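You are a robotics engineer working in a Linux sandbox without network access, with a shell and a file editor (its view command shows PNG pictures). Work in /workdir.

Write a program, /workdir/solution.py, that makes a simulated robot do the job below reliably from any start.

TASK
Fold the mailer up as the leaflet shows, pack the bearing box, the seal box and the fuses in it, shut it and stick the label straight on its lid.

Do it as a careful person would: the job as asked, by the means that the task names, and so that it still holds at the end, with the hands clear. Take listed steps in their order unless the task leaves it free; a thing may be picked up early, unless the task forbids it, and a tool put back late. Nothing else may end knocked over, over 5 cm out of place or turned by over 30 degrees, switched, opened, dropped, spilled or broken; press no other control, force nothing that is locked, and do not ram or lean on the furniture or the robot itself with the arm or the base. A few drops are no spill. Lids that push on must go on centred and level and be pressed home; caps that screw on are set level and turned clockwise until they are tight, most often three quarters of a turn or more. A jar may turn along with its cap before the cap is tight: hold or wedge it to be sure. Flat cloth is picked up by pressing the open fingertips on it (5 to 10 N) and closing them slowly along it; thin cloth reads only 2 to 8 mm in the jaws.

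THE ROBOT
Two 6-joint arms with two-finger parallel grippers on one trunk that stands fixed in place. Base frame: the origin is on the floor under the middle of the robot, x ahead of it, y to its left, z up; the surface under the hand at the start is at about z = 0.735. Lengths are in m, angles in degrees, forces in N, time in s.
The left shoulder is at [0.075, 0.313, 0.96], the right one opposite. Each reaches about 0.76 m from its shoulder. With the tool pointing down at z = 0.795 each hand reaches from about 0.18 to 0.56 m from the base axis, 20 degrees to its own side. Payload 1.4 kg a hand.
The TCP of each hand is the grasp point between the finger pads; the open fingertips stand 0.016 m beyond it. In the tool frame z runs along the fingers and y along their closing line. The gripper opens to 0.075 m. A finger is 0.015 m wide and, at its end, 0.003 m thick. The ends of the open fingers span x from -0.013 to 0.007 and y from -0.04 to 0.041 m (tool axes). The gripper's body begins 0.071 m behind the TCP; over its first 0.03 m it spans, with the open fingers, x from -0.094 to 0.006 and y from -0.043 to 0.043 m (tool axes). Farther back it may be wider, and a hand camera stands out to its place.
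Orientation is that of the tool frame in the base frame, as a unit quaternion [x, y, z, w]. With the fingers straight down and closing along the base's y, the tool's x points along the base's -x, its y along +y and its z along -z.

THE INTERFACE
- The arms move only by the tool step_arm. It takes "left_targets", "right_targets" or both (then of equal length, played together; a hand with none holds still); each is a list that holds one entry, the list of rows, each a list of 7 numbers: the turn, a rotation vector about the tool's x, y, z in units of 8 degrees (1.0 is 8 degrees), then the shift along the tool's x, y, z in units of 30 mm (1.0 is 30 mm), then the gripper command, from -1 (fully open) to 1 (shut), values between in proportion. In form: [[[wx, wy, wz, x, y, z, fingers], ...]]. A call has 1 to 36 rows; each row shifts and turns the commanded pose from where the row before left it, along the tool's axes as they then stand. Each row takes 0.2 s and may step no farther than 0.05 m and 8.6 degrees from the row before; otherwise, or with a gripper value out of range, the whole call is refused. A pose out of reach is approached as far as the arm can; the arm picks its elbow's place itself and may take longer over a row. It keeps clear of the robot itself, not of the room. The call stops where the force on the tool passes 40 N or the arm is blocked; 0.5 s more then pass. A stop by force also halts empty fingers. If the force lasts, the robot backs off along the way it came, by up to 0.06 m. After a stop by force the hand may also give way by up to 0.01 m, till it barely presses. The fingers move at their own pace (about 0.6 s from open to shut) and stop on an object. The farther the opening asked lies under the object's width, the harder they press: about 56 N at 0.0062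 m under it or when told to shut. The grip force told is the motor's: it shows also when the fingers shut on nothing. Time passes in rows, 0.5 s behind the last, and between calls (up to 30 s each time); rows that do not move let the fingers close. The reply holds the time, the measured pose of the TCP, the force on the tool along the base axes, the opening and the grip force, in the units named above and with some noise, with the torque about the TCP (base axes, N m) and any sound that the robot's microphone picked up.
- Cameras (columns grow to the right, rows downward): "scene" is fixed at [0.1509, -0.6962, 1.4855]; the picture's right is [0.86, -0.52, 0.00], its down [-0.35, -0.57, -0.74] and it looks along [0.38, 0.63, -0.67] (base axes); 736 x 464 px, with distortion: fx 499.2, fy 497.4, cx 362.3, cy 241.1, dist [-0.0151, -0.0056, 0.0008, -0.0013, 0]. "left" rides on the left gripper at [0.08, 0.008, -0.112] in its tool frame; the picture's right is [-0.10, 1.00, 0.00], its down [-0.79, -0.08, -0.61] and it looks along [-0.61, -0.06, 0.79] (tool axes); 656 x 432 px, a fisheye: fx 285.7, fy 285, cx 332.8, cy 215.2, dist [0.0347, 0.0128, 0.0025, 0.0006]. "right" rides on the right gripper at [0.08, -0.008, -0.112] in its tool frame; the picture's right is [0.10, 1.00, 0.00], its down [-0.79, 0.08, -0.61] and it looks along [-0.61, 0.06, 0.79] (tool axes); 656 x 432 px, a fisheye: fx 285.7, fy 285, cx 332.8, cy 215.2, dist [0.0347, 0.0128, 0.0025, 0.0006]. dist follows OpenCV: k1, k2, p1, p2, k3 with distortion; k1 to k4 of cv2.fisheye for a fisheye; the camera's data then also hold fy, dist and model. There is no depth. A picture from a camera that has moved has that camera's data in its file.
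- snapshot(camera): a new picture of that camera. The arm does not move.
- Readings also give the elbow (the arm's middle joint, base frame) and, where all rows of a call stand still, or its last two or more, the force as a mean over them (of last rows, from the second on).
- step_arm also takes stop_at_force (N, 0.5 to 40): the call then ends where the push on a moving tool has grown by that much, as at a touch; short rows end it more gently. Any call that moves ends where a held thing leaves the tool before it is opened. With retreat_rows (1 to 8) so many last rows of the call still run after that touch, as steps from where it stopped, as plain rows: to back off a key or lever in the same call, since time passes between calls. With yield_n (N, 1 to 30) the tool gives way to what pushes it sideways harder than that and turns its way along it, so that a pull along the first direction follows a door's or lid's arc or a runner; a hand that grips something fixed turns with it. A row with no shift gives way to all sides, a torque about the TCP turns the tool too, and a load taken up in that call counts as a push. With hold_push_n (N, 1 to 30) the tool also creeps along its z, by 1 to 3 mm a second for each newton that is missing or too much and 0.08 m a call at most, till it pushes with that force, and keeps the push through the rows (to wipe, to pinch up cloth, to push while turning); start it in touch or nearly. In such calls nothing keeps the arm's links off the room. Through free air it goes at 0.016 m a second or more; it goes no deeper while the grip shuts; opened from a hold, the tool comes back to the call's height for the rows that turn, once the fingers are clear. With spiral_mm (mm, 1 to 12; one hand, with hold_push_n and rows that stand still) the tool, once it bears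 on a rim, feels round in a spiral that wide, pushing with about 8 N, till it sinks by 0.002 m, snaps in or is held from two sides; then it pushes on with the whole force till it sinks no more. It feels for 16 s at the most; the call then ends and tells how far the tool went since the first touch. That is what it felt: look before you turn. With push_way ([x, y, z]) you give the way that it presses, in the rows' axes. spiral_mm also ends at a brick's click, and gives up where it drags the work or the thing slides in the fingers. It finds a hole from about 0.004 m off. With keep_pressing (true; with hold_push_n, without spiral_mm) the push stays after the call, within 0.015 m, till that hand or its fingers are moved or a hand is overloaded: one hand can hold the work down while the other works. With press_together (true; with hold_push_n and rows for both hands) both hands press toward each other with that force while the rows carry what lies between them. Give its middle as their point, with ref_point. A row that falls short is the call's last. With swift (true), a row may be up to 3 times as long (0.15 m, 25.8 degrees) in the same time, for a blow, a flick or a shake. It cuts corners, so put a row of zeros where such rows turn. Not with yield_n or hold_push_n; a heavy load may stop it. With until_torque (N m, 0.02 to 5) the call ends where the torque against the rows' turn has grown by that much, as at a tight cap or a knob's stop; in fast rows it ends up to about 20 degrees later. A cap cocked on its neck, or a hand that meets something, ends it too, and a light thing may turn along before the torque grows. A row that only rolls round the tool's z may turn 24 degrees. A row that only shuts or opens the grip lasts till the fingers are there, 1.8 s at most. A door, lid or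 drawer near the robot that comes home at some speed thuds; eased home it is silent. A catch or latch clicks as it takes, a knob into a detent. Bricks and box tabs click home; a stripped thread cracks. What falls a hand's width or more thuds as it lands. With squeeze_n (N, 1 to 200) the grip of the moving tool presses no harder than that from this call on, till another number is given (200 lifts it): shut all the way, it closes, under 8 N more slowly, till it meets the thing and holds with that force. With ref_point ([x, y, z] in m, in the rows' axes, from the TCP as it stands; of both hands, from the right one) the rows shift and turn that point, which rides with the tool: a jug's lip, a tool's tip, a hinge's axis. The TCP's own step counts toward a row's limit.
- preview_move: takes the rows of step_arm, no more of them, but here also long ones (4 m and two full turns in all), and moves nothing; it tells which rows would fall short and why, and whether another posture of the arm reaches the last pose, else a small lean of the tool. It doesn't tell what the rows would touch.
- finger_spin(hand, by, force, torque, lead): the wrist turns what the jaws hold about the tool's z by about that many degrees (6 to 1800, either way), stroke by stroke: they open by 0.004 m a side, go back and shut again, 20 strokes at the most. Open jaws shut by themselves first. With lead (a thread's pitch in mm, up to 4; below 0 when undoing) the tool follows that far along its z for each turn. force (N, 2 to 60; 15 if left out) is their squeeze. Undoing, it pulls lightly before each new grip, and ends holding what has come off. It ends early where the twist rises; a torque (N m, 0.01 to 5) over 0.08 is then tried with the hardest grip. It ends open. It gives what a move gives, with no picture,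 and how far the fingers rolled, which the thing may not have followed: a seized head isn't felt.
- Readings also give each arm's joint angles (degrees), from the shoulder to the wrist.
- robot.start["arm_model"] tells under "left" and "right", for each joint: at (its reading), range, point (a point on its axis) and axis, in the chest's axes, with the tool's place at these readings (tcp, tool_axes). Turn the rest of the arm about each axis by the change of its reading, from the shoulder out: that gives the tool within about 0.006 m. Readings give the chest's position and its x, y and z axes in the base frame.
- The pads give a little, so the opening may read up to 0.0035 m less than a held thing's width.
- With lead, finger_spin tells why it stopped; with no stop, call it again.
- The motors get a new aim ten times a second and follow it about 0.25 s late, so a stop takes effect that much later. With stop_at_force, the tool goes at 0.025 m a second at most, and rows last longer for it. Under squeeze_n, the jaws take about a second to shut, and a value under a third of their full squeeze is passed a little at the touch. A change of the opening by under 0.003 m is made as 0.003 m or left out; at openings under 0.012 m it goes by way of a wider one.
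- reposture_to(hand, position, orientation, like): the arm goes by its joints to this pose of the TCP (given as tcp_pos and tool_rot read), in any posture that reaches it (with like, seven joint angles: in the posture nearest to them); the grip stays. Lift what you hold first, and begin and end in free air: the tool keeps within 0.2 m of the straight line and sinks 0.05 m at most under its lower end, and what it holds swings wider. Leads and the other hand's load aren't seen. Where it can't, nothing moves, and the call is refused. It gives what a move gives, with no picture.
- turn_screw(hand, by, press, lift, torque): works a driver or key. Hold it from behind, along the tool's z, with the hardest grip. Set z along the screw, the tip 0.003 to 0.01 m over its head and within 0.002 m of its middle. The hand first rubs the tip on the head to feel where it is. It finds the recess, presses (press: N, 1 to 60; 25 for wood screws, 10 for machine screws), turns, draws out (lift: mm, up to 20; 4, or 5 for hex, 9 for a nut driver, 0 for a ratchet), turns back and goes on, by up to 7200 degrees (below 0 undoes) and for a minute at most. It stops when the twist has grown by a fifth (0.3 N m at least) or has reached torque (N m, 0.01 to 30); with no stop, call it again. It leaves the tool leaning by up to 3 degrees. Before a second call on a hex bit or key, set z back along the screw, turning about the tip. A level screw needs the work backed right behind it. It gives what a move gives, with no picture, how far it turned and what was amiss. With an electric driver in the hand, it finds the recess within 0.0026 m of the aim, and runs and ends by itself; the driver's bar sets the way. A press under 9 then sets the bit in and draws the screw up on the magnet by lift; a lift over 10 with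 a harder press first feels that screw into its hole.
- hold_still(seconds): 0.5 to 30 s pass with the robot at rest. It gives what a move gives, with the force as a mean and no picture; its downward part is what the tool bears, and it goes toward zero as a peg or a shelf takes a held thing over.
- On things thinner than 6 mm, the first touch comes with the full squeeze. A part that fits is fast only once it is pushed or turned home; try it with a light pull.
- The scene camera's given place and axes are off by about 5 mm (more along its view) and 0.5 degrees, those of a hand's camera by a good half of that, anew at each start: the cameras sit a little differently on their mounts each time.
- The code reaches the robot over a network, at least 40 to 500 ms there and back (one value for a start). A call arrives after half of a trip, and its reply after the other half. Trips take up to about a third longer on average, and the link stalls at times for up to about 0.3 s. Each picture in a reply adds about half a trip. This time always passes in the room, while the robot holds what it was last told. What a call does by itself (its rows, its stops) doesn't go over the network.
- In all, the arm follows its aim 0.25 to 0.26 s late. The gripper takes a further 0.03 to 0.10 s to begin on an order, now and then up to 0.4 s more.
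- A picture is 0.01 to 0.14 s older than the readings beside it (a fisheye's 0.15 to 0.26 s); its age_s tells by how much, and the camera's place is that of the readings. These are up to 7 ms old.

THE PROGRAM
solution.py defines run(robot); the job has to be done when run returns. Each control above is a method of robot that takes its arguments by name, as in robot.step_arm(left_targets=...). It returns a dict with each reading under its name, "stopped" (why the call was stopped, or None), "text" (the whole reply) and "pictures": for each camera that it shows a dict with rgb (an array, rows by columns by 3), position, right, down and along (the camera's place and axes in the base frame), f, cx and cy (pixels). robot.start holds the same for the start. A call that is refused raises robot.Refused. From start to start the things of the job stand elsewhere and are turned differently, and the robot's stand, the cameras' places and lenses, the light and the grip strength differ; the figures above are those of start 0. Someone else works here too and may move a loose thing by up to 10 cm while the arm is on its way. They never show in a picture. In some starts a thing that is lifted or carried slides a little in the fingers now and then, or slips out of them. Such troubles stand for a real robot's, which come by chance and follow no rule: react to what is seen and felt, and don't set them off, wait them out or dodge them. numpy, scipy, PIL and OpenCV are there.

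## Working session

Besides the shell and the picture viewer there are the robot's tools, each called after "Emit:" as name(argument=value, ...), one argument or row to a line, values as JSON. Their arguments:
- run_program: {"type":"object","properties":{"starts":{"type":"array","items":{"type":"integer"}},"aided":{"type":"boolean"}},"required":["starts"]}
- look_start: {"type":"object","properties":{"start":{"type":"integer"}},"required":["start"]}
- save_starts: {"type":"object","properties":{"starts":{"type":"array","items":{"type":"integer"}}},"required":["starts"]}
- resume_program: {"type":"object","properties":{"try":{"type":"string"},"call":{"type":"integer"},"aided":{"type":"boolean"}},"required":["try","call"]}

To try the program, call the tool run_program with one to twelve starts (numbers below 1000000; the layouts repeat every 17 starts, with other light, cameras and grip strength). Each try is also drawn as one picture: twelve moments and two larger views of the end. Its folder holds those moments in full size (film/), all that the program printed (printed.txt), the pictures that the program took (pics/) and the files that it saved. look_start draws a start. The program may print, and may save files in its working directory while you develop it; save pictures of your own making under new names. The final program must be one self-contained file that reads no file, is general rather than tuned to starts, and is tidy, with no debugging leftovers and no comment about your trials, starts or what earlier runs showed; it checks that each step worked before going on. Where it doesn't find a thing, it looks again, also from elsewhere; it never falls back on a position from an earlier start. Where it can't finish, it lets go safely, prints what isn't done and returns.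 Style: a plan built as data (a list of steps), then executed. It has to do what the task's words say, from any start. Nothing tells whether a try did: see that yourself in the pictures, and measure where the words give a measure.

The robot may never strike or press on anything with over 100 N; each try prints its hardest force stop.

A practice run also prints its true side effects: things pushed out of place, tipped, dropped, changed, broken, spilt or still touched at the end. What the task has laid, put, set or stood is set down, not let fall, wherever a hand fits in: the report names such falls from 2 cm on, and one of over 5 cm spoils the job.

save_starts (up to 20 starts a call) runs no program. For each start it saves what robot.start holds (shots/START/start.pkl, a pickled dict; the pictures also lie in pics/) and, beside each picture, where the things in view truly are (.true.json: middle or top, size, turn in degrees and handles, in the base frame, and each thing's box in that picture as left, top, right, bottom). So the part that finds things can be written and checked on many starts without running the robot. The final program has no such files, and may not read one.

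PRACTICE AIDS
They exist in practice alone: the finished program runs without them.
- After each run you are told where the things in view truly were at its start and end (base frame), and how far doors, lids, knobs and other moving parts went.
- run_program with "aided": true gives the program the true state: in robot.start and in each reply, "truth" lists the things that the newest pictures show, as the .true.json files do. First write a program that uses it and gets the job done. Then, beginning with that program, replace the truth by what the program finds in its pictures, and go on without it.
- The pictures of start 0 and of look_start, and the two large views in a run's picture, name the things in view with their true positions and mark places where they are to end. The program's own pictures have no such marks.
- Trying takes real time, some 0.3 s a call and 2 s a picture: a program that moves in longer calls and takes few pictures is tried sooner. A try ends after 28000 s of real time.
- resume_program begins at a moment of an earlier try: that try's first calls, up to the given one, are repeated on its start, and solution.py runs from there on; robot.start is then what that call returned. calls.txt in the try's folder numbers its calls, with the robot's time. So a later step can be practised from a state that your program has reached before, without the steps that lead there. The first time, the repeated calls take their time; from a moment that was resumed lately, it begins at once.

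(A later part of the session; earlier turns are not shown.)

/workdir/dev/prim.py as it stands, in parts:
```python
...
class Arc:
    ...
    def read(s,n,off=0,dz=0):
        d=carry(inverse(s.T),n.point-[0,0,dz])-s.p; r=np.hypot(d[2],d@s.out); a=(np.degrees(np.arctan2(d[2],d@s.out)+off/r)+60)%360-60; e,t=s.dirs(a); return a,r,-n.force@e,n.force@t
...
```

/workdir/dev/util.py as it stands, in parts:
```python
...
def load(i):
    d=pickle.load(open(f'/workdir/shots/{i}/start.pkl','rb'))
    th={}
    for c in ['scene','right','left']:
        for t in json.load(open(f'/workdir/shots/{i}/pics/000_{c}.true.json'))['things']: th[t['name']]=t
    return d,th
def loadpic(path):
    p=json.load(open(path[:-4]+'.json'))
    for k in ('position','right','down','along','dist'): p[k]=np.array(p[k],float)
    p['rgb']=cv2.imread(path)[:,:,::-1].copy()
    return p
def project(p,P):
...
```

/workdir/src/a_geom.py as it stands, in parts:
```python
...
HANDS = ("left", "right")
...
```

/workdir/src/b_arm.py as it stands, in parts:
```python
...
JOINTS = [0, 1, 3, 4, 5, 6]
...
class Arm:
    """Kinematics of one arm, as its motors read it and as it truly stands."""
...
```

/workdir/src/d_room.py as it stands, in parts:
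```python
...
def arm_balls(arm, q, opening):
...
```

```bash
cd /workdir && cat dev/lab2.py dev/prim.py dev/e5.py mk.sh dev/dry.py dev/env.py dev/util.py
```

```text
import pickle, time
np.set_printoptions(precision=1,suppress=True,linewidth=200)
def truth(r): return {t['name']:t for t in r.get('truth',[])}
def E_(*v): v=np.array(v,float); return np.r_[np.radians(v[:9]),v[9:12],np.radians(v[12:15]),v[15:]]
CAL={0:dict(right=E_(-0.16,0.15,-0.03,-2.71,-1.73,2.36,-0.18,0.1,0.13,-0.25,0,0.88,-0.26,-0.84,0,-9.28,-5.64,0.0),left=E_(-0.67,0.18,-0.09,2.66,-0.89,0.82,-0.24,0.42,0.24,2,-1.79,-3.28,0.32,-0.73,0.01,9.74,0.68,-1.9))}
OFFLINE=False
def short(n): return ''.join(w[0] for w in n.split())
class Spy:
    """robot wrapper that logs"""
    def __init__(s,robot): s.robot=robot; s.start=robot.start; s.Refused=robot.Refused; s.log=[]; s.calls=0; s.th=truth(robot.start); s.last=dict(s.th); s.note={}
    def __getattr__(s,name):
        def call(**kw):
            r=getattr(s.robot,name)(**kw); s.calls+=1
            s.log.append(dict({k:v for k,v in r.items() if k!='pictures'},**({'snap':kw['camera']} if name=='snapshot' else {}),**s.note))
            s.last=truth(r); s.th.update(s.last)
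            if name!='snapshot':
                for l in r['text'].split('\n'):
                    if not l.startswith(('time','left_','right_','chest','left joints','right joints','left force','right force','stops so far')): print('   >>',l[:200])
            return r
        return call
class Lab(Bench):
    def __init__(s,robot,folds={}):
        super().__init__(Spy(robot))
        for h in HANDS: s.hands.arms[h].errors=CAL[0][h]; s.hands.take_readings(h)
        s.solids['feeder']=block(pose(rot_z(11),[451,-409,TABLE])@shift(-12,0,0),145,120,77)
        s.solids['items']=block(pose(rot_z(53),[562,324,TABLE]),80,240,38)
        s.solids['leaflet']=block(pose(rot_z(-5)@rot_y(25),[730,-120,TABLE])@shift(50,0,0),100,460,350)
        s.mailer=Mailer(np.eye(4),folds); s.sync()
    def true_mailer(s):
        th=s.robot.th; m=th['mailer']
        return Mailer(pose(rot_z(m['yaw']+90),[m['centre'][0]*1000,m['centre'][1]*1000,TABLE]),{**s.mailer.folds,**{n[7:]:t['now'] for n,t in th.items() if 'now' in t}})
    def sync(s,**k): s.mailer=s.true_mailer()
    def expect(s,folds):
        s.mailer=s.mailer.folded(folds)
        for n,a in folds.items(): s.robot.th['mailer '+n]={'now':a}
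    def angles(s,th):
        o=' '.join(short(n[7:])+f"={t['now']:.0f}" for n,t in sorted(th.items()) if 'now' in t and abs(t['now'])>0.5)
        if 'mailer' in th:
            m=th['mailer']; M=s.mailer.frame; d=carry(inverse(M),np.array(m['centre'])*1000); a=m['yaw']+90-np.degrees(np.arctan2(M[1,0],M[0,0]))
            if np.abs(d-[0,0,1.5]).max()>1.2 or abs(a)>0.6 or m['tilt']: o+=f" M{d.round().astype(int)} {a:.0f} t{m['tilt']}"
        return o
    def show(s,tag,*hs):
        if OFFLINE: return s.report(tag)
        o=f'[{s.robot.calls}] {tag} '; M=inverse(s.mailer.frame)
        for h in hs:
            n=s.hands.state(h); o+=f"{h[0]}{carry(M,n.point).round().astype(int)} d{(M[:3,:3]@(n.point-s.hands.aims[h].point)).round().astype(int)} F{M[:3,:3]@n.force} "+(f"w{n.opening:.1f} " if abs(n.opening-s.hands.aims[h].opening)>1 else '')
        print(' '.join((o+s.angles(s.robot.last)).split()).replace('[ ','['))
    def snap(s,*cs,sync=True):
        if OFFLINE: return
        th={}
        for c in cs or ('scene','left','right'): th.update(truth(s.robot.snapshot(camera=c)))
        print(f'[{s.robot.calls}] snap',s.angles(th))
        if sync: s.sync()
def run(robot):
    b=Lab(robot,globals().get('FOLDS',{}))
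    try: exp(b)
    except Trouble as e: print('TROUBLE',e); b.show('stop',*HANDS); b.snap()
    pickle.dump(b.robot.log,open('log.pkl','wb'))
UP=np.array([0,0,1.])
def low(R): return max(-6*R[2,0],9*R[2,0])
def hold(b,h,u,v,N=22,z=3,**lean):
    R=tool(h,**lean); z+=low(R); b.go(h,b.aim(R,[u,v,z+20],0))
    b.hands.move(pace=4,**{h:[b.aim(R,[u,v,z],0),b.aim(R,[u,v,z-2],0),b.aim(R,[u,v,z-3],0),b.aim(R,[u,v,z],0,[0,0,-N])]})
def unhold(b,h,up=40):
    a=b.hands.aims[h]._replace(force=NO_FORCE); b.hands.move(**{h:[a,a.moved([0,0,up])]})
def park(b,h): b.go(h,b.aim(tool(h,out=20,back=10),[-20,SIDE[h]*230,150],0))
class Arc:
    def __init__(s,b,name,along):
        p,ax=crease_line(name); s.b=b; s.out=np.array([*PANELS[name].outward,0.]); s.p=p+along*np.abs(ax); s.T=b.mailer.panels[PANELS[name].parent]
    def dirs(s,a): return s.T[:3,:3]@(s.out*cosd(a)+UP*sind(a)),s.T[:3,:3]@(UP*cosd(a)-s.out*sind(a))
    def aim(s,R,a,r,off,w,rad=0,tan=0,pad=0):
        e,t=s.dirs(a); return aim_in(np.eye(4),s.b.mailer.frame[:3,:3]@R,carry(s.T,s.p)+r*e-off*t,w,-rad*e+tan*t,pad)
    def read(s,n,off=0,dz=0):
        d=carry(inverse(s.T),n.point-[0,0,dz])-s.p; r=np.hypot(d[2],d@s.out); a=(np.degrees(np.arctan2(d[2],d@s.out)+off/r)+60)%360-60; e,t=s.dirs(a); return a,r,-n.force@e,n.force@t
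def prise(b,h,name,along,L,R,holder,radial=7.5,top=50,T=4):
    H=b.hands; A=Arc(b,name,along); pad=np.sign(R[:,1]@A.out)
    def at(a,rad,tan,r=L-1.5): return A.aim(R,a,r,1.2,45,rad,tan,pad).moved([0,0,low(R)])
    b.go(h,at(0,0,0,L+5).moved([0,0,15])); hold(b,OTHER[h],**holder)
    H.move(pace=3,**{h:[at(0,0,0,L+5),at(0,0,0,L+5).moved([0,0,-2]),at(0,0,-2,L+5),at(0,5,-2),at(0,radial,-2),at(0,radial,-2)]}); o='prise'
    for a in (0,15,top):
        if a: H.move(pace=2.5,**{h:[at(x,radial,T*min(x/25,1)) for x in range(0 if a==15 else 20,a+1,5)]})
        o+=' |a=%.0f r=%.1f R=%.1f T=%.1f'%A.read(H.state(h),1.2,low(R))
    b.show(o)
    H.move(pace=6,**{h:[at(a-5,radial*0.7,T*0.6),at(a*0.6,3,0),at(a*0.5,0,0,L+12)]})
def sweep(b,h,A,at,angles,off=1.5,T=2,most=20):
    H=b.hands; o='sweep'; last=angles[0]
    for a in angles[1:]:
        H.move(pace=4,**{h:[at(x,T) for x in np.linspace(last,a,2+int((a-last)/5))[1:]]}); last=a
        m=A.read(H.state(h),off); o+=f' |{a:.0f}:'+'%.0f r%.0f R%.0f T%.1f'%m; T=min(m[3],most)
    b.show(o); return T
def exp(b):
    H=b.hands; h='left'; o='right'; s=1; L=49.5; U=186; W='left lid wing'
    prise(b,h,W,U,L,tool(h,out=6,back=25),dict(u=160,v=-60,out=15,back=15,N=20))
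    A=Arc(b,W,U); R=tool(h,out=12,back=25)
    H.move(pace=5,**{h:[b.aim(R,[U,s*138,20],45,pad=s),b.aim(R,[U,s*135,7],45,pad=s)]})
    def at(a,T):
        R=tool(h,out=np.interp(a,[50,90],[12,0]),back=25); return A.aim(R,a,L,1.5,45,np.interp(a,[20,60],[2,0]),T,s).moved(np.interp(a,[40,90],[12,20])*(b.mailer.frame[:3,:3]@R[:,2]*[0,1,1]))
    sweep(b,h,A,at,[20,40,65,90])
    a=at(90,3)
    H.move(pace=3,**{h:[aim_in(np.eye(4),a.pose[:3,:3],a.point,w,a.force,s) for w in (34,28,22,16,10,4,0,0)]}); b.show('gripped',h)
    unhold(b,o); hold(b,o,-25,-s*40,N=25,yaw=80,out=20,back=5); b.snap('scene'); b.show('held',o,h)
    G=inverse(b.mailer.folded({W:90}).panels[W])@H.aims[h].pose; F=H.aims[h].force; M=b.mailer.frame[:3,:3]
    def P(): T=b.mailer.panels[W]@G@shift(0,0,-9); return pose(M@tool(h,back=25+ab*0.4),T[:3,3])@shift(0,0,9)
    for th,ab in ((15,7),(35,17),(55,27),(70,33),(85,39),(100,45),(115,50),(130,55),(142,60),(150,62),(150,62)):
        b.mailer=b.mailer.folded({W:90,'back wall':th,'lid':ab-th})
        H.move(pace=4,**{h:Aim(P(),0,F)}); n=H.state(h); b.show(f'{th} {ab-th} e{apart(n.pose,H.aims[h].pose)[1]:.0f}',h)
        f=M.T@n.force; f[1]=-3*s; F=M@f
        if np.linalg.norm(f)>20: break
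    b.snap(sync=False)
    H.wait(5); b.show('waited',h)
    for k,(th,ab) in enumerate(((th*.87,ab*.95),(th*.73,ab*.85),(th*.6,ab*.72))):
        b.mailer=b.mailer.folded({W:90,'back wall':th,'lid':ab-th})
        H.move(pace=4,**{h:Aim(P(),0,F*(2-k)/3)}); b.show(f'{th:.0f}',h)
    H.grip(h,40); H.move(**{h:H.aims[h].moved(-50*H.aims[h].pose[:3,2])}); b.snap()
cd /workdir; cat src/*.py dev/lab2.py dev/prim.py dev/$1.py > solution.py
# dry run of an experiment: reach and clearances.  usage: dry.py eN [x y psi]
exec(open('/workdir/dev/env.py').read()); exec(open('/workdir/dev/lab2.py').read()); exec(open('/workdir/dev/prim.py').read()); OFFLINE=True
exec(open(f'/workdir/dev/{sys.argv[1]}.py').read())
class Fake:
    Refused=Exception
    def __init__(s):
        s.start,th=load(0)
        P=[float(x) for x in sys.argv[2:5]] or globals().get('AT')
        if P: th['mailer'].update(centre=[P[0]/1000,P[1]/1000,.736],yaw=P[2]-90)
        s.start['truth']=[th['mailer']]
b=Lab(Fake(),globals().get('FOLDS',{})); H=b.hands; worst={}; rows=[0]
def play(tracks,**o):
    n=max(map(len,tracks.values())); rows[0]+=n+4
    for i in range(n):
        for h,t in tracks.items(): H.row(h,*t[min(i,len(t)-1)])
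        O=b.obstacles(); B={h:b.balls(h) for h in HANDS}
        def note(k,g): worst[k]=min(worst.get(k,1e9),g)
        note('arms',ball_gap(B['left'],B['right'])-15)
        C={h:arm_balls(H.arms[h],H.led.get(h,H.angles[h]),H.aims[h].opening) for h in HANDS}
        note('cmd',min(ball_gap(C['left'],C['right']),ball_gap(C['left'],B['right']),ball_gap(B['left'],C['right']))-15)
        for h in HANDS:
            note(h[0]+':cmdbody',O.gaps(C[h])[1:3].min())
            a=H.arms[h]; q=H.angles[h]; far=B[h][np.linalg.norm(B[h][:,:3]-B[h][0,:3],axis=1).clip(None,np.linalg.norm(B[h][:,:3]-B[h][len(FINGER_BALLS),:3],axis=1))>25]
            for k,g in zip(O.names,O.gaps(far)): note(h[0]+':'+(short(k) if k in PANELS else k),g)
            lo=a.limits[:,0].copy(); lo[2]=np.radians(18); m=np.degrees(np.minimum(q-lo,a.limits[:,1]-q)); note(f'{h[0]}:J{m.argmin()+1}',m.min())
H.play=play; H.state=lambda h:H.aims[h]; H.wait=lambda t:None; H.opening=lambda h:H.aims[h].opening
def report(tag): print(tag,' '.join(f'{k}={g:.0f}' for k,g in worst.items() if g<10)); worst.clear()
b.report=report
try: exp(b)
except Trouble as e:
    import traceback; print('TROUBLE',e,[f.lineno for f in traceback.extract_tb(e.__traceback__)]); report('end')
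print('time',rows[0]/5)
import sys,pickle,glob,json
sys.path.insert(0,'/workdir/dev')
from util import load,loadpic,runpics
for f in sorted(glob.glob('/workdir/src/*.py')): exec(compile(open(f).read(),f,'exec'))
np.set_printoptions(precision=2,suppress=True,linewidth=180)
def truth(r): return {t['name']:t for t in r.get('truth',[])}
def readpose(l,h): return pose(Rotation.from_quat(l[h+'_tool_rot']).as_matrix(),1000*np.array(l[h+'_tcp_pos']))@TIP
import json,pickle,numpy as np,cv2
def load(i):
    d=pickle.load(open(f'/workdir/shots/{i}/start.pkl','rb'))
    th={}
    for c in ['scene','right','left']:
        for t in json.load(open(f'/workdir/shots/{i}/pics/000_{c}.true.json'))['things']: th[t['name']]=t
    return d,th
def loadpic(path):
    p=json.load(open(path[:-4]+'.json'))
    for k in ('position','right','down','along','dist'): p[k]=np.array(p[k],float)
    p['rgb']=cv2.imread(path)[:,:,::-1].copy()
    return p
def project(p,P):
    R=np.array([p['right'],p['down'],p['along']])
    c=(np.asarray(P)-p['position'])@R.T
    d=p['dist']
    if p['model']=='fisheye':
        r=np.hypot(c[...,0],c[...,1]); t=np.arctan2(r,c[...,2]); t2=t*t
        s=t*(1+t2*(d[0]+t2*(d[1]+t2*(d[2]+t2*d[3]))))/np.maximum(r,1e-9)
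        x,y=c[...,0]*s,c[...,1]*s
    else:
        x,y=c[...,0]/c[...,2],c[...,1]/c[...,2]; r2=x*x+y*y
        k=1+r2*(d[0]+r2*(d[1]+r2*d[4]))
        x,y=x*k+2*d[2]*x*y+d[3]*(r2+2*x*x),y*k+d[2]*(r2+2*y*y)+2*d[3]*x*y
    return np.stack([p['f']*x+p['cx'],p['fy']*y+p['cy']],-1)
def rect(p,c,psi,z,ur,vr,res):
    u=np.arange(ur[1],ur[0],-res); v=np.arange(vr[1],vr[0],-res)
    U,V=np.meshgrid(u,v,indexing='ij'); cs,sn=np.cos(psi),np.sin(psi)
    P=np.stack([c[0]+cs*U-sn*V,c[1]+sn*U+cs*V,np.full_like(U,z)],-1)
    m=project(p,P).astype(np.float32)
    return cv2.remap(p['rgb'],m[...,0],m[...,1],cv2.INTER_CUBIC)
import glob
from scipy.spatial.transform import Rotation as Rot
def runpics(run):
    L=pickle.load(open(f'/workdir/runs/{run}/log.pkl','rb'))
    files=[f for f in sorted(glob.glob(f'/workdir/runs/{run}/pics/*.png'),key=lambda f:int(f.split('/')[-1].split('_')[0])) if not f.split('/')[-1].startswith('000')]
    k=0; out=[]; last=None; prev=None
    for l in L:
        if 'snap' in l: out.append((l['snap'],files[k],last,prev,l)); k+=1
        else: prev=last; last=l
    return out
```

View /workdir/start0/pics/000_scene.png

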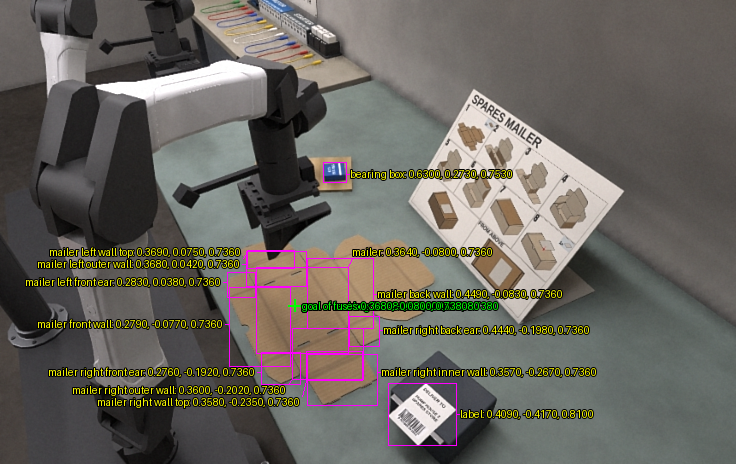

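View /workdir/tmp/leaf.png

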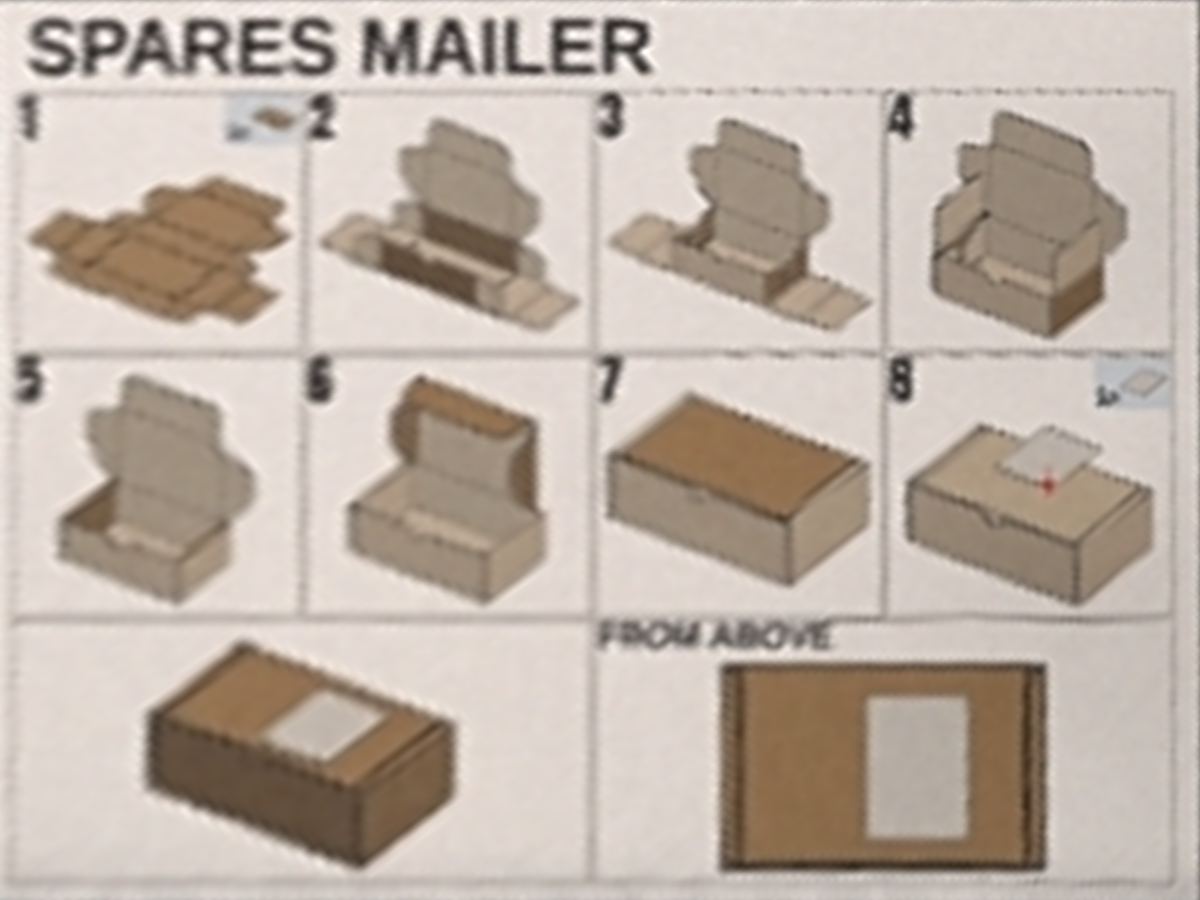

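```bash
cd /workdir && ls runs/019_start0 runs/019_start0/* | head -50; cat shots/0/pics/000_scene.true.json | head -c 3000; cat dev/fit0.py dev/fit1.py dev/cal3.py
```

```text
runs/019_start0/calls.txt
runs/019_start0/film.png
runs/019_start0/log.pkl
runs/019_start0/printed.txt
runs/019_start0/solution.py

runs/019_start0:
calls.txt
film
film.png
log.pkl
pics
printed.txt
solution.py

runs/019_start0/film:
00_0s.png
01_8s.png
02_14s.png
03_19s.png
04_25s.png
05_32s.png
06_42s.png
07_49s.png
08_55s.png
09_61s.png
10_63s.png
11_64s.png

runs/019_start0/pics:
000_left.json
000_left.png
000_right.json
000_right.png
000_scene.json
000_scene.png
022_scene.json
022_scene.png
037_scene.json
037_scene.png
038_left.json
038_left.png
039_right.json
039_right.png
{"time_s": 0.0, "things": [{"name": "mailer", "centre": [0.364, -0.08, 0.736], "size": [0.186, 0.113, 0.003], "yaw": -92.0, "tilt": 0, "foot_top_z": [0.735, 0.738], "box": [256, 267, 348, 353]}, {"name": "bearing box", "centre": [0.63, 0.273, 0.753], "size": [0.055, 0.055, 0.019], "yaw": 65.0, "tilt": 0, "foot_top_z": [0.744, 0.763], "box": [323, 162, 346, 182]}, {"name": "mailer inside", "top": [0.368, -0.08, 0.738], "size": [0.142, 0.086], "yaw": -92.0}, {"name": "seal box", "centre": [0.562, 0.324, 0.758], "size": [0.044, 0.044, 0.028], "yaw": 54.0, "tilt": 0, "foot_top_z": [0.744, 0.772]}, {"name": "fuses", "centre": [0.493, 0.375, 0.755], "size": [0.062, 0.03, 0.022], "yaw": 64.0, "tilt": 0, "foot_top_z": [0.744, 0.766]}, {"name": "label", "centre": [0.409, -0.417, 0.81], "size": [0.06, 0.08, 0.0], "yaw": -79.0, "tilt": 0, "foot_top_z": [0.809, 0.811], "box": [388, 383, 456, 445]}, {"name": "mailer front wall", "centre": [0.279, -0.077, 0.736], "moves": "turns", "axis": [0.03, 1.0, 0.0], "pivot": [0.307, -0.078, 0.736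], "now": 0.0, "shut_open": [90.0, 0.0], "box": [229, 287, 290, 366]}, {"name": "mailer right front ear", "centre": [0.276, -0.192, 0.736], "handles": [[0.279, -0.212, 0.736]], "moves": "turns", "axis": [-1.0, 0.03, 0.0], "pivot": [0.274, -0.167, 0.736], "now": -0.0, "shut_open": [90.0, 0.0], "box": [261, 352, 300, 384]}, {"name": "mailer right outer wall", "centre": [0.36, -0.202, 0.736], "moves": "turns", "axis": [-1.0, 0.03, 0.0], "pivot": [0.361, -0.173, 0.736], "now": -0.0, "shut_open": [90.0, 0.0], "box": [292, 328, 363, 379]}, {"name": "mailer right wall top", "centre": [0.358, -0.235, 0.736], "moves": "turns", "axis": [-1.0, 0.03, 0.0], "pivot": [0.359, -0.231, 0.736], "now": 0.0, "shut_open": [90.0, 0.0], "box": [306, 351, 362, 380]}, {"name": "mailer back wall", "centre": [0.449, -0.083, 0.736], "moves": "turns", "axis": [-0.03, -1.0, 0.0], "pivot": [0.42, -0.082, 0.736], "now": -0.0, "shut_open": [90.0, 0.0], "box": [307, 258, 373, 328]}, {"name": "mailer right inner wall", "centre": [0.357, -0.267, 0.736], "handles": [[0.357, -0.287, 0.736]], "moves": "turns", "axis": [-1.0, 0.03, 0.0], "pivot": [0.358, -0.238, 0.736], "now": 0.0, "shut_open": [90.0, 0.0], "box": [307, 354, 377, 405]}, {"name": "mailer right back ear", "centre": [0.444, -0.198, 0.736], "handles": [[0.439, -0.217, 0.736]], "moves": "turns", "axis": [-1.0, 0.03, 0.0], "pivot": [0.447, -0.173, 0.736], "now": 0.0, "shut_open": [90.0, 0.0], "box": [349, 316, 379, 346]}, {"name": "mailer left front ear", "centre": [0.283, 0.038, 0.736], "handles": [[0.288, 0.057, 0.736]], "moves": "turns", "axis": [1.0, -0.03, 0.0], "pivot": [0.281, 0.013, 0.736], "now": -0.0, "shut_open": [90.0, 0.0], "box": [227, 272, 255, 297]}, {"name": "mailer left outer wall", "centre": [0.368, 0.042, 0.736], "moves": "turns",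 "axis": [1.0, -0.03, 0.0], "pivot": [0.367, 0.013, 0.736], "now": -0.0, "shut_open": [90.0, 0.0], "box": [246, 251, 306, 286]}, {"name": "mailer left wall top"import sys; sys.path.insert(0,'/workdir/dev')
from util import *; from lib0 import *
from scipy.ndimage import gaussian_filter1d
HALF=[(274,0),(274,58),(272,67),(266,74),(256,77),(224,77),(224,82),(221,83),(200,130),(163,130),(140,116),(124,100),(116,85),(114,90),(111,120),(98,140),(62,140),(59.5,137),None,(57,143),(57,151),(52,158),(50,213),(-50,213),(-52,158),(-57,151),(-57,143),None,(-59.5,137),(-62,140),(-98,140),(-111,120),(-114,90),(-114,10),(-107,7),(-104,0)]
def outline(half,step=4):
    P=[];N=[]
    for a,b in zip(half,half[1:]):
        if a is None or b is None: continue
        a=np.array(a,float);b=np.array(b,float); L=np.linalg.norm(b-a); n=max(1,int(round(L/step))); t=(b-a)/L
        for i in range(n):
            p=a+(b-a)*(i+.5)/n
            for s in (1,-1): P.append([p[0],s*p[1],3]); N.append([t[1],-s*t[0],0])
    return np.array(P)/1000,np.array(N)
def camT(p): return pose(Rot.from_matrix(np.array([p['right'],p['down'],p['along']]).T).as_matrix(),p['position'])
def withT(p,T): return dict(p,right=T[:3,0],down=T[:3,1],along=T[:3,2],position=T[:3,3])
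def samp(im,xy): return cv2.remap(im,xy[...,0].astype(np.float32),xy[...,1].astype(np.float32),cv2.INTER_LINEAR)
def delta(x): return pose(rv(x[:3]),x[3:])
def fit(p,M,P,N):
    T=inv(M)@camT(p); f=p['rgb'].astype(np.float32); 
    g=cv2.GaussianBlur(f,(0,0),0.8); br=(g[...,0]-g[...,1]); rel=br/(g.sum(2)/3+15); lum=g.mean(2)
    for rad in (30,22,14,8,5,3,3):
        pp=withT(p,T); Pz=P.copy(); facing=((T[:3,3]-P)*N).sum(1)>0; Pz[facing,2]=0.0015
        a=project(pp,Pz); t=project(pp,Pz+0.001*np.c_[-N[:,1],N[:,0],N[:,2]])-a; t/=np.linalg.norm(t,axis=1)[:,None]
        n=np.c_[t[:,1],-t[:,0]]; n*=np.sign(((project(pp,Pz+0.001*N)-a)*n).sum(1))[:,None]
        s=np.arange(-rad-4,rad+4.01,0.5); xy=a[:,None]+s[None,:,None]*n[:,None]
        v=sum(samp(rel,xy+k*t[:,None]) for k in (-1,0,1))/3; l=samp(lum,xy)
        d=-gaussian_filter1d(v,1.5,axis=1,order=1)
        ref=np.percentile(l[:,0],75)
        ok=(l[:,16:]>0.5*l[:,:-16])&(l[:,:-16]>0.5*ref)&(v[:,:-16]-v[:,16:]>0.12)
        j=np.argmax(d[:,8:-8]*ok*(1-0.3*np.abs(s[8:-8])/rad),1); i=np.arange(len(a)); good=ok[i,j]; j=j+8
        den=d[i,j-1]-2*d[i,j]+d[i,j+1]; good&=(d[i,j]>=d[i,j-1])&(d[i,j]>=d[i,j+1])&(den<0)
        off=s[j]+0.25*(d[i,j-1]-d[i,j+1])/np.where(good,den,-1)
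        tgt=a+(off[:,None]-0.11)*n
        for it in range(4):
            res=lambda x:((project(withT(p,T@delta(x)),Pz)-tgt)*n).sum(1)[good]
            r=res(np.zeros(6)); J=np.array([(res(np.eye(6)[k]*1e-5)-r)/1e-5 for k in range(6)]).T
            w=1/(1+(r/(rad/5 if it else rad))**2)
            H=J.T@(J*w[:,None]); x=-np.linalg.solve(H+np.diag([1,1,1,1e3*rad**2,1e3*rad**2,1e3*rad**2]),J.T@(w*r)); T=T@delta(x)
    scale=np.linalg.norm(((project(pp,Pz+0.001*N)-a)*n).sum(1)[:,None],axis=1)
    full=np.full(len(P),np.nan); full[good]=-r/scale[good]
    fit.last=(Pz[good],N[good],tgt[good],n[good],r)
    return T,good.sum(),np.median(np.abs(r)),H,full
if __name__=='__main__':
    P,N=outline(HALF); stack=[]
    for s in (0,3,6):
        d,th=load(s); m=th['mailer']; M=pose(rz(m['yaw']+90),[*m['centre'][:2],0.735])
        o=[]
        for cam,f,l,prev,_ in runpics(f'003_start{s}'):
            p=loadpic(f); T,n,e,H,_=fit(p,M,P,N); o.append((n,round(e,2)))
            if n>150 and e<0.6 and T[2,3]<0.27 and len(stack)<60:
                im=rect(withT(p,T),[0,0],0,0.003,(-0.13,0.29),(-0.23,0.23),0.0004); stack.append(im)
        print(s,' '.join(f'{a}/{b}' for a,b in o))
    st=np.array(stack); print(st.shape)
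    med=np.concatenate([np.percentile(st[:,i:i+100],60,axis=0) for i in range(0,st.shape[1],100)]).astype(np.uint8)
    cv2.imwrite('tmp/tex.png',med[:,:,::-1])
from fit0 import *
HALF=[(275,0),(275,55),(273.3,63.5),(268.6,70.3),(261.5,75),(253,76.5),(225,76.5),None,(215.3,85),(201.3,129.8),(163,129.8),(140,115.6),(128,104.8),(120,94),None,(111.7,96),(110.5,115),(97.3,140.5),(63.5,140.5),None,(54,152),(50.6,212),(42,212),None,(17,212),(-17,212),None,(-42,212),(-50.6,212),(-54,152),None,(-63.5,140.5),(-97.3,140.5),(-110.5,115),(-112,91),None,(-114,88),(-114,10.5),(-107,7.7),(-103.5,0)]
if __name__=='__main__':
    P,N=outline(HALF); P[:,0]*=1.0087+0.0025*P[:,0]; P[:,1]*=1.0149-0.006*P[:,0]; data={}; F=[]
    for s in (0,3,6):
        d,th=load(s); m=th['mailer']; M=pose(rz(m['yaw']+90),[*m['centre'][:2],0.735])
        data[s]=[]
        for cam,f,l,prev,sn in runpics(f'003_start{s}'):
            p=loadpic(f); T,n,e,H,full=fit(p,M,P,N); F.append(full)
            data[s].append(dict(cam=cam,T=T,n=n,e=e,H=H,l=l,prev=prev,C=camT(p),M=M,f=f,obs=fit.last,pic={k:v for k,v in p.items() if k!="rgb"}))
    pickle.dump(data,open('/workdir/tmp/cal.pkl','wb'))
    F=np.nanmedian(F,0)
from fit0 import *
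np.set_printoptions(precision=2,suppress=True,linewidth=200)
data=pickle.load(open('/workdir/tmp/cal.pkl','rb'))
exec(open('cal1.py').read().split('for s in data')[0].split("rb'))\n")[1])
G=dict(off=[0.05]*6,cam=[0.005]*3+[0.002]*3,bt=[0.015]*3,br=[0.01]*3,gear=[0.01]*6,link=[0.004]*6,flex=[0.003]*6,sin=[0.005]*6,cos=[0.005]*6,aff=[0.02]*9)
sl={}; n=0
for k_,v in G.items(): sl[k_]=slice(n,n+len(v)); n+=len(v)
FLEX=np.radians([0,0.04,0.04,0.28,0.28,0.28]); PLAY=np.radians([0,0,0,0.09,0.07,0]); DIR=np.radians([-0.13,-0.02,0,-0.01,-0.02,-0.02])
def cam(k,x,p,dq=0):
    q=x['q']; qc=q-np.radians([20,40,80,50,90,0])
    T,A,P=k.fk(q+dq+p[sl['off']]+(FLEX+p[sl['flex']])*x['g']+PLAY*np.tanh(x['g']/0.05)+DIR*x['dir']+p[sl['gear']]*qc+p[sl['sin']]*np.sin(qc)+p[sl['cos']]*np.cos(qc),True)
    C=T@x['X']@delta(p[sl['cam']]); l=p[sl['link']]
    C[:3,3]+=l[0]*unit(P[2]-P[1])+l[1]*unit(P[3]-P[2])+l[2]*np.cross(A[3],A[4])+l[3]*A[1]+l[4]*np.cross(A[1],[0,0,1])+l[5]*A[4]
    S=pose(np.eye(3),k.pt[0])
    return S@delta(np.r_[p[sl['br']],p[sl['bt']]])@inv(S)@C
def err(k,x,p,dq=0):
    X=inv(x['M']@x['T'])@cam(k,x,p,dq); return np.r_[rlog(X[:3,:3]),X[:3,3]]
lin=[]
for s in data:
    d,th=load(s)
    for h in ('right','left'):
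        k=Kin(d,h); D=[x for x in data[s] if x['cam']==h and x['e']<0.45 and x['n']>=85]
        for x in D:
            x['q']=np.radians(x['l'][h+'_joint angles'])[Kin.J]; x['dir']=np.sign(x['q']-np.radians(x['prev'][h+'_joint angles'])[Kin.J])
            x['g']=grav(k,x['q']); x['X']=inv(k.fk(x['q']))@x['C']
        p=np.zeros(n)
        for it in range(3):
            H=0;g=0;c=0
            for x in D:
                r=err(k,x,p); J=np.stack([(err(k,x,p+1e-6*e)-r)/1e-6 for e in np.eye(n)],1); Q=np.stack([(err(k,x,p,1e-6*e)-r)/1e-6 for e in np.eye(6)],1)
                W=np.linalg.inv(0.36*np.linalg.inv(x['H'])+np.radians(0.05)**2*Q@Q.T); r=r-J@p
                H=H+J.T@W@J; g=g+J.T@W@r; c+=r@W@r
            sig=np.concatenate([np.array(v)*(1 if k_ in ('off','cam','bt','br') else 1e-5) for k_,v in G.items()])
            p=-np.linalg.solve(H+np.diag(sig**-2.),g)
        lin.append((H,g,c,len(D)*6))
print([l[3] for l in lin])
for extra in [(),('br',),('gear',),('link',),('flex',),('sin','cos'),('aff',),('br','gear'),('br','link'),('br','flex'),tuple(G)]:
    sig=np.concatenate([np.array(v)*(1 if k_ in ('off','cam','bt')+extra else 1e-5) for k_,v in G.items()])
    ps=[-np.linalg.solve(H+np.diag(sig**-2.),g) for H,g,c,_ in lin]
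    print(extra,[int(l[2]+l[1]@p) for l,p in zip(lin,ps)])
    if len(extra)==1: e=np.array(ps)[:,sl[extra[0]]]*1e3; print('    mean',e.mean(0),'sd',e.std(0))
```

```bash
cd /workdir && cat dev/ov.py; cat dev/mont.py; python3 - <<'E'
exec(open('dev/env.py').read())
d,th=load(0)
for h in HANDS:
    a=Arm(d,h); print(np.degrees(a.limits).T); print(a.points); print(a.axes); print(a.tool)
E
```

```text
exec(open('/workdir/dev/env.py').read())
from util import project
exec(open('/workdir/dev/lab.py').read().split('KP=')[0])
ims=[]
for run,idx in (('009_start0',None),):
    for cam,f,l,prev,sn in runpics(run)[:3]:
        p=loadpic(f); im=cv2.resize(p['rgb'][:,:,::-1],None,fx=1.5,fy=1.5,interpolation=cv2.INTER_CUBIC); im=(255*(im/255.)**0.55).astype(np.uint8); raw=im.copy()
        d,_=load(0)
        for h in HANDS:
            if h==cam: continue
            a=Arm(d,h); a.errors=CAL[0][h]; B=arm_balls(a,np.radians(l[h+'_joint angles'])[JOINTS],l[h+'_grip_width']*1000)
            if cam!='scene':
                b=Arm(d,cam); b.errors=CAL[0][cam]; q=np.radians(l[cam+'_joint angles'])[JOINTS]; B[:,:3]=carry(readpose(l,cam)@inverse(b.true_pose(q)),B[:,:3])
            xy=project(p,B[:,:3]/1000)*1.5; r=1.5*p['f']*B[:,3]/np.linalg.norm(B[:,:3]-1000*p['position'],axis=1)
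            for c,rr in zip(xy,r): cv2.circle(im,(int(c[0]),int(c[1])),int(rr),(0,255,255),1)
        if cam!='right': ims.append(np.hstack([raw[:648,:984],im[:648,:984]]))
cv2.imwrite('/workdir/tmp/m.png',np.vstack(ims))
import sys,cv2,numpy as np,glob
def mont(files,cols,w,out='/workdir/tmp/m.png'):
    ims=[]
    for f in files:
        im=cv2.imread(f) if isinstance(f,str) else f
        im=cv2.resize(im,(w,int(w*0.645)),interpolation=cv2.INTER_AREA if w<im.shape[1] else cv2.INTER_CUBIC)
        im=(255*(im/255.)**0.75).astype(np.uint8)
        if isinstance(f,str): cv2.putText(im,f.split('/')[-1][:-4],(3,14),0,0.5,(0,255,255),1)
        ims.append(im)
    while len(ims)%cols: ims.append(np.zeros_like(ims[0]))
    cv2.imwrite(out,np.vstack([np.hstack(ims[i:i+cols]) for i in range(0,len(ims),cols)]))
if __name__=='__main__':
    mont(sys.argv[3:],int(sys.argv[1]),int(sys.argv[2]))
[[-148.  -88.    2.  -88.    2. -118.]
 [ 173.  118.  175.   88.  178.  118.]]
[[  59.78  300.02  919.2 ]
 [  74.97  313.03  960.1 ]
 [ 156.35  383.26 1201.2 ]
 [ 347.18  547.94 1193.1 ]
 [ 377.77  574.35 1119.6 ]
 [ 347.78  549.34 1083.8 ]]
[[ 0.    0.   -1.  ]
 [-0.65  0.76  0.  ]
 [-0.65  0.76  0.  ]
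 [-0.65  0.76  0.  ]
 [ 0.76  0.65  0.01]
 [ 0.   -0.02  1.  ]]
[[ -1.    -0.    -0.   303.44]
 [ -0.     1.     0.02 552.47]
 [  0.     0.02  -1.   936.9 ]
 [  0.     0.     0.     1.  ]]
[[-148.  -88.    2.  -88.    2. -118.]
 [ 173.  118.  175.   88.  178.  118.]]
[[  60.02 -299.98  919.2 ]
 [  77.22 -289.77  960.1 ]
 [ 135.8  -254.95 1215.2 ]
 [ 352.55 -126.16 1221.  ]
 [ 386.54 -105.95 1147.  ]
 [ 352.65 -126.26 1111.7 ]]
[[ 0.    0.    1.  ]
 [-0.51  0.86  0.  ]
 [-0.51  0.86  0.  ]
 [-0.51  0.86  0.  ]
 [-0.86 -0.51 -0.  ]
 [ 0.   -0.   -1.  ]]
[[  -1.     -0.01    0.    308.98]
 [  -0.01    1.     -0.   -126.92]
 [  -0.     -0.     -1.    964.6 ]
 [   0.      0.      0.      1.  ]]
```

View /workdir/runs/019_start0/film.png

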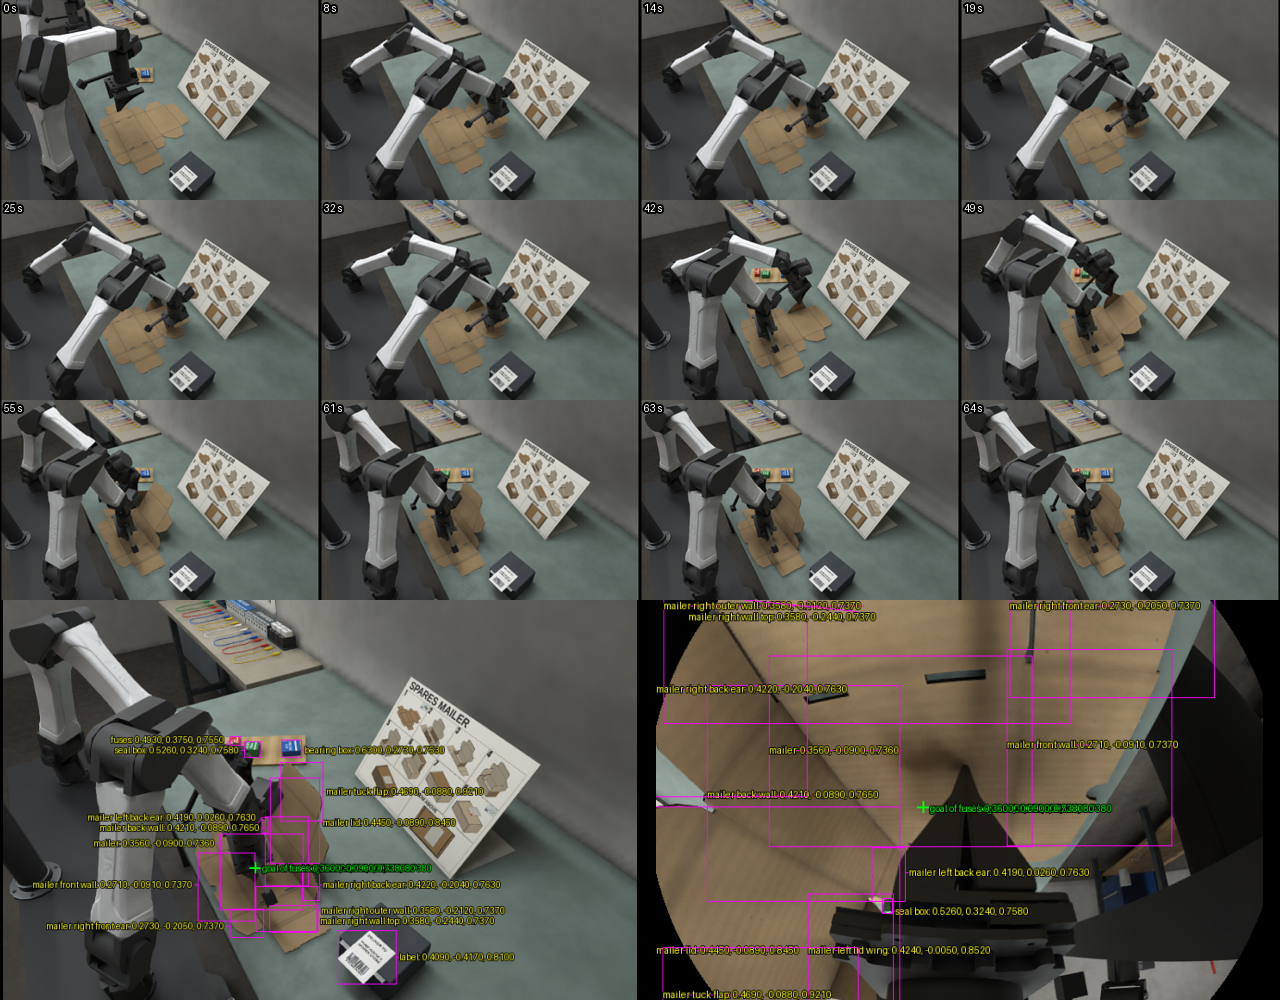

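```bash
cd /workdir && cat > dev/ov.py <<'E'
exec(open('/workdir/dev/env.py').read())
from util import project
ims=[]
for s in map(int,sys.argv[1:]):
    d,_=load(s); p=loadpic(f'/workdir/shots/{s}/pics/000_scene.png'); K=2
    im=cv2.resize(d['pictures']['scene']['rgb'][:,:,::-1],None,fx=K,fy=K,interpolation=cv2.INTER_CUBIC); im=(255*(im/255.)**0.55).astype(np.uint8); raw=im.copy()
    a=Arm(d,'right'); B=arm_balls(a,np.radians(d['right_joint angles'])[JOINTS],75)
    xy=project(p,B[:,:3]/1000)*K; r=K*p['f']*B[:,3]/((B[:,:3]-1000*p['position'])@p['along'])
    for c,rr in zip(xy,r): cv2.circle(im,(int(c[0]),int(c[1])),int(rr),(0,255,255),1)
    c=xy[-1]
    ims.append(np.vstack([cv2.getRectSubPix(i,(400,460),tuple(map(float,c))) for i in (raw,im)]))
cv2.imwrite('/workdir/tmp/m.png',np.hstack(ims))
E
python3 dev/ov.py 0 3 7
```

```text
(no output)
```

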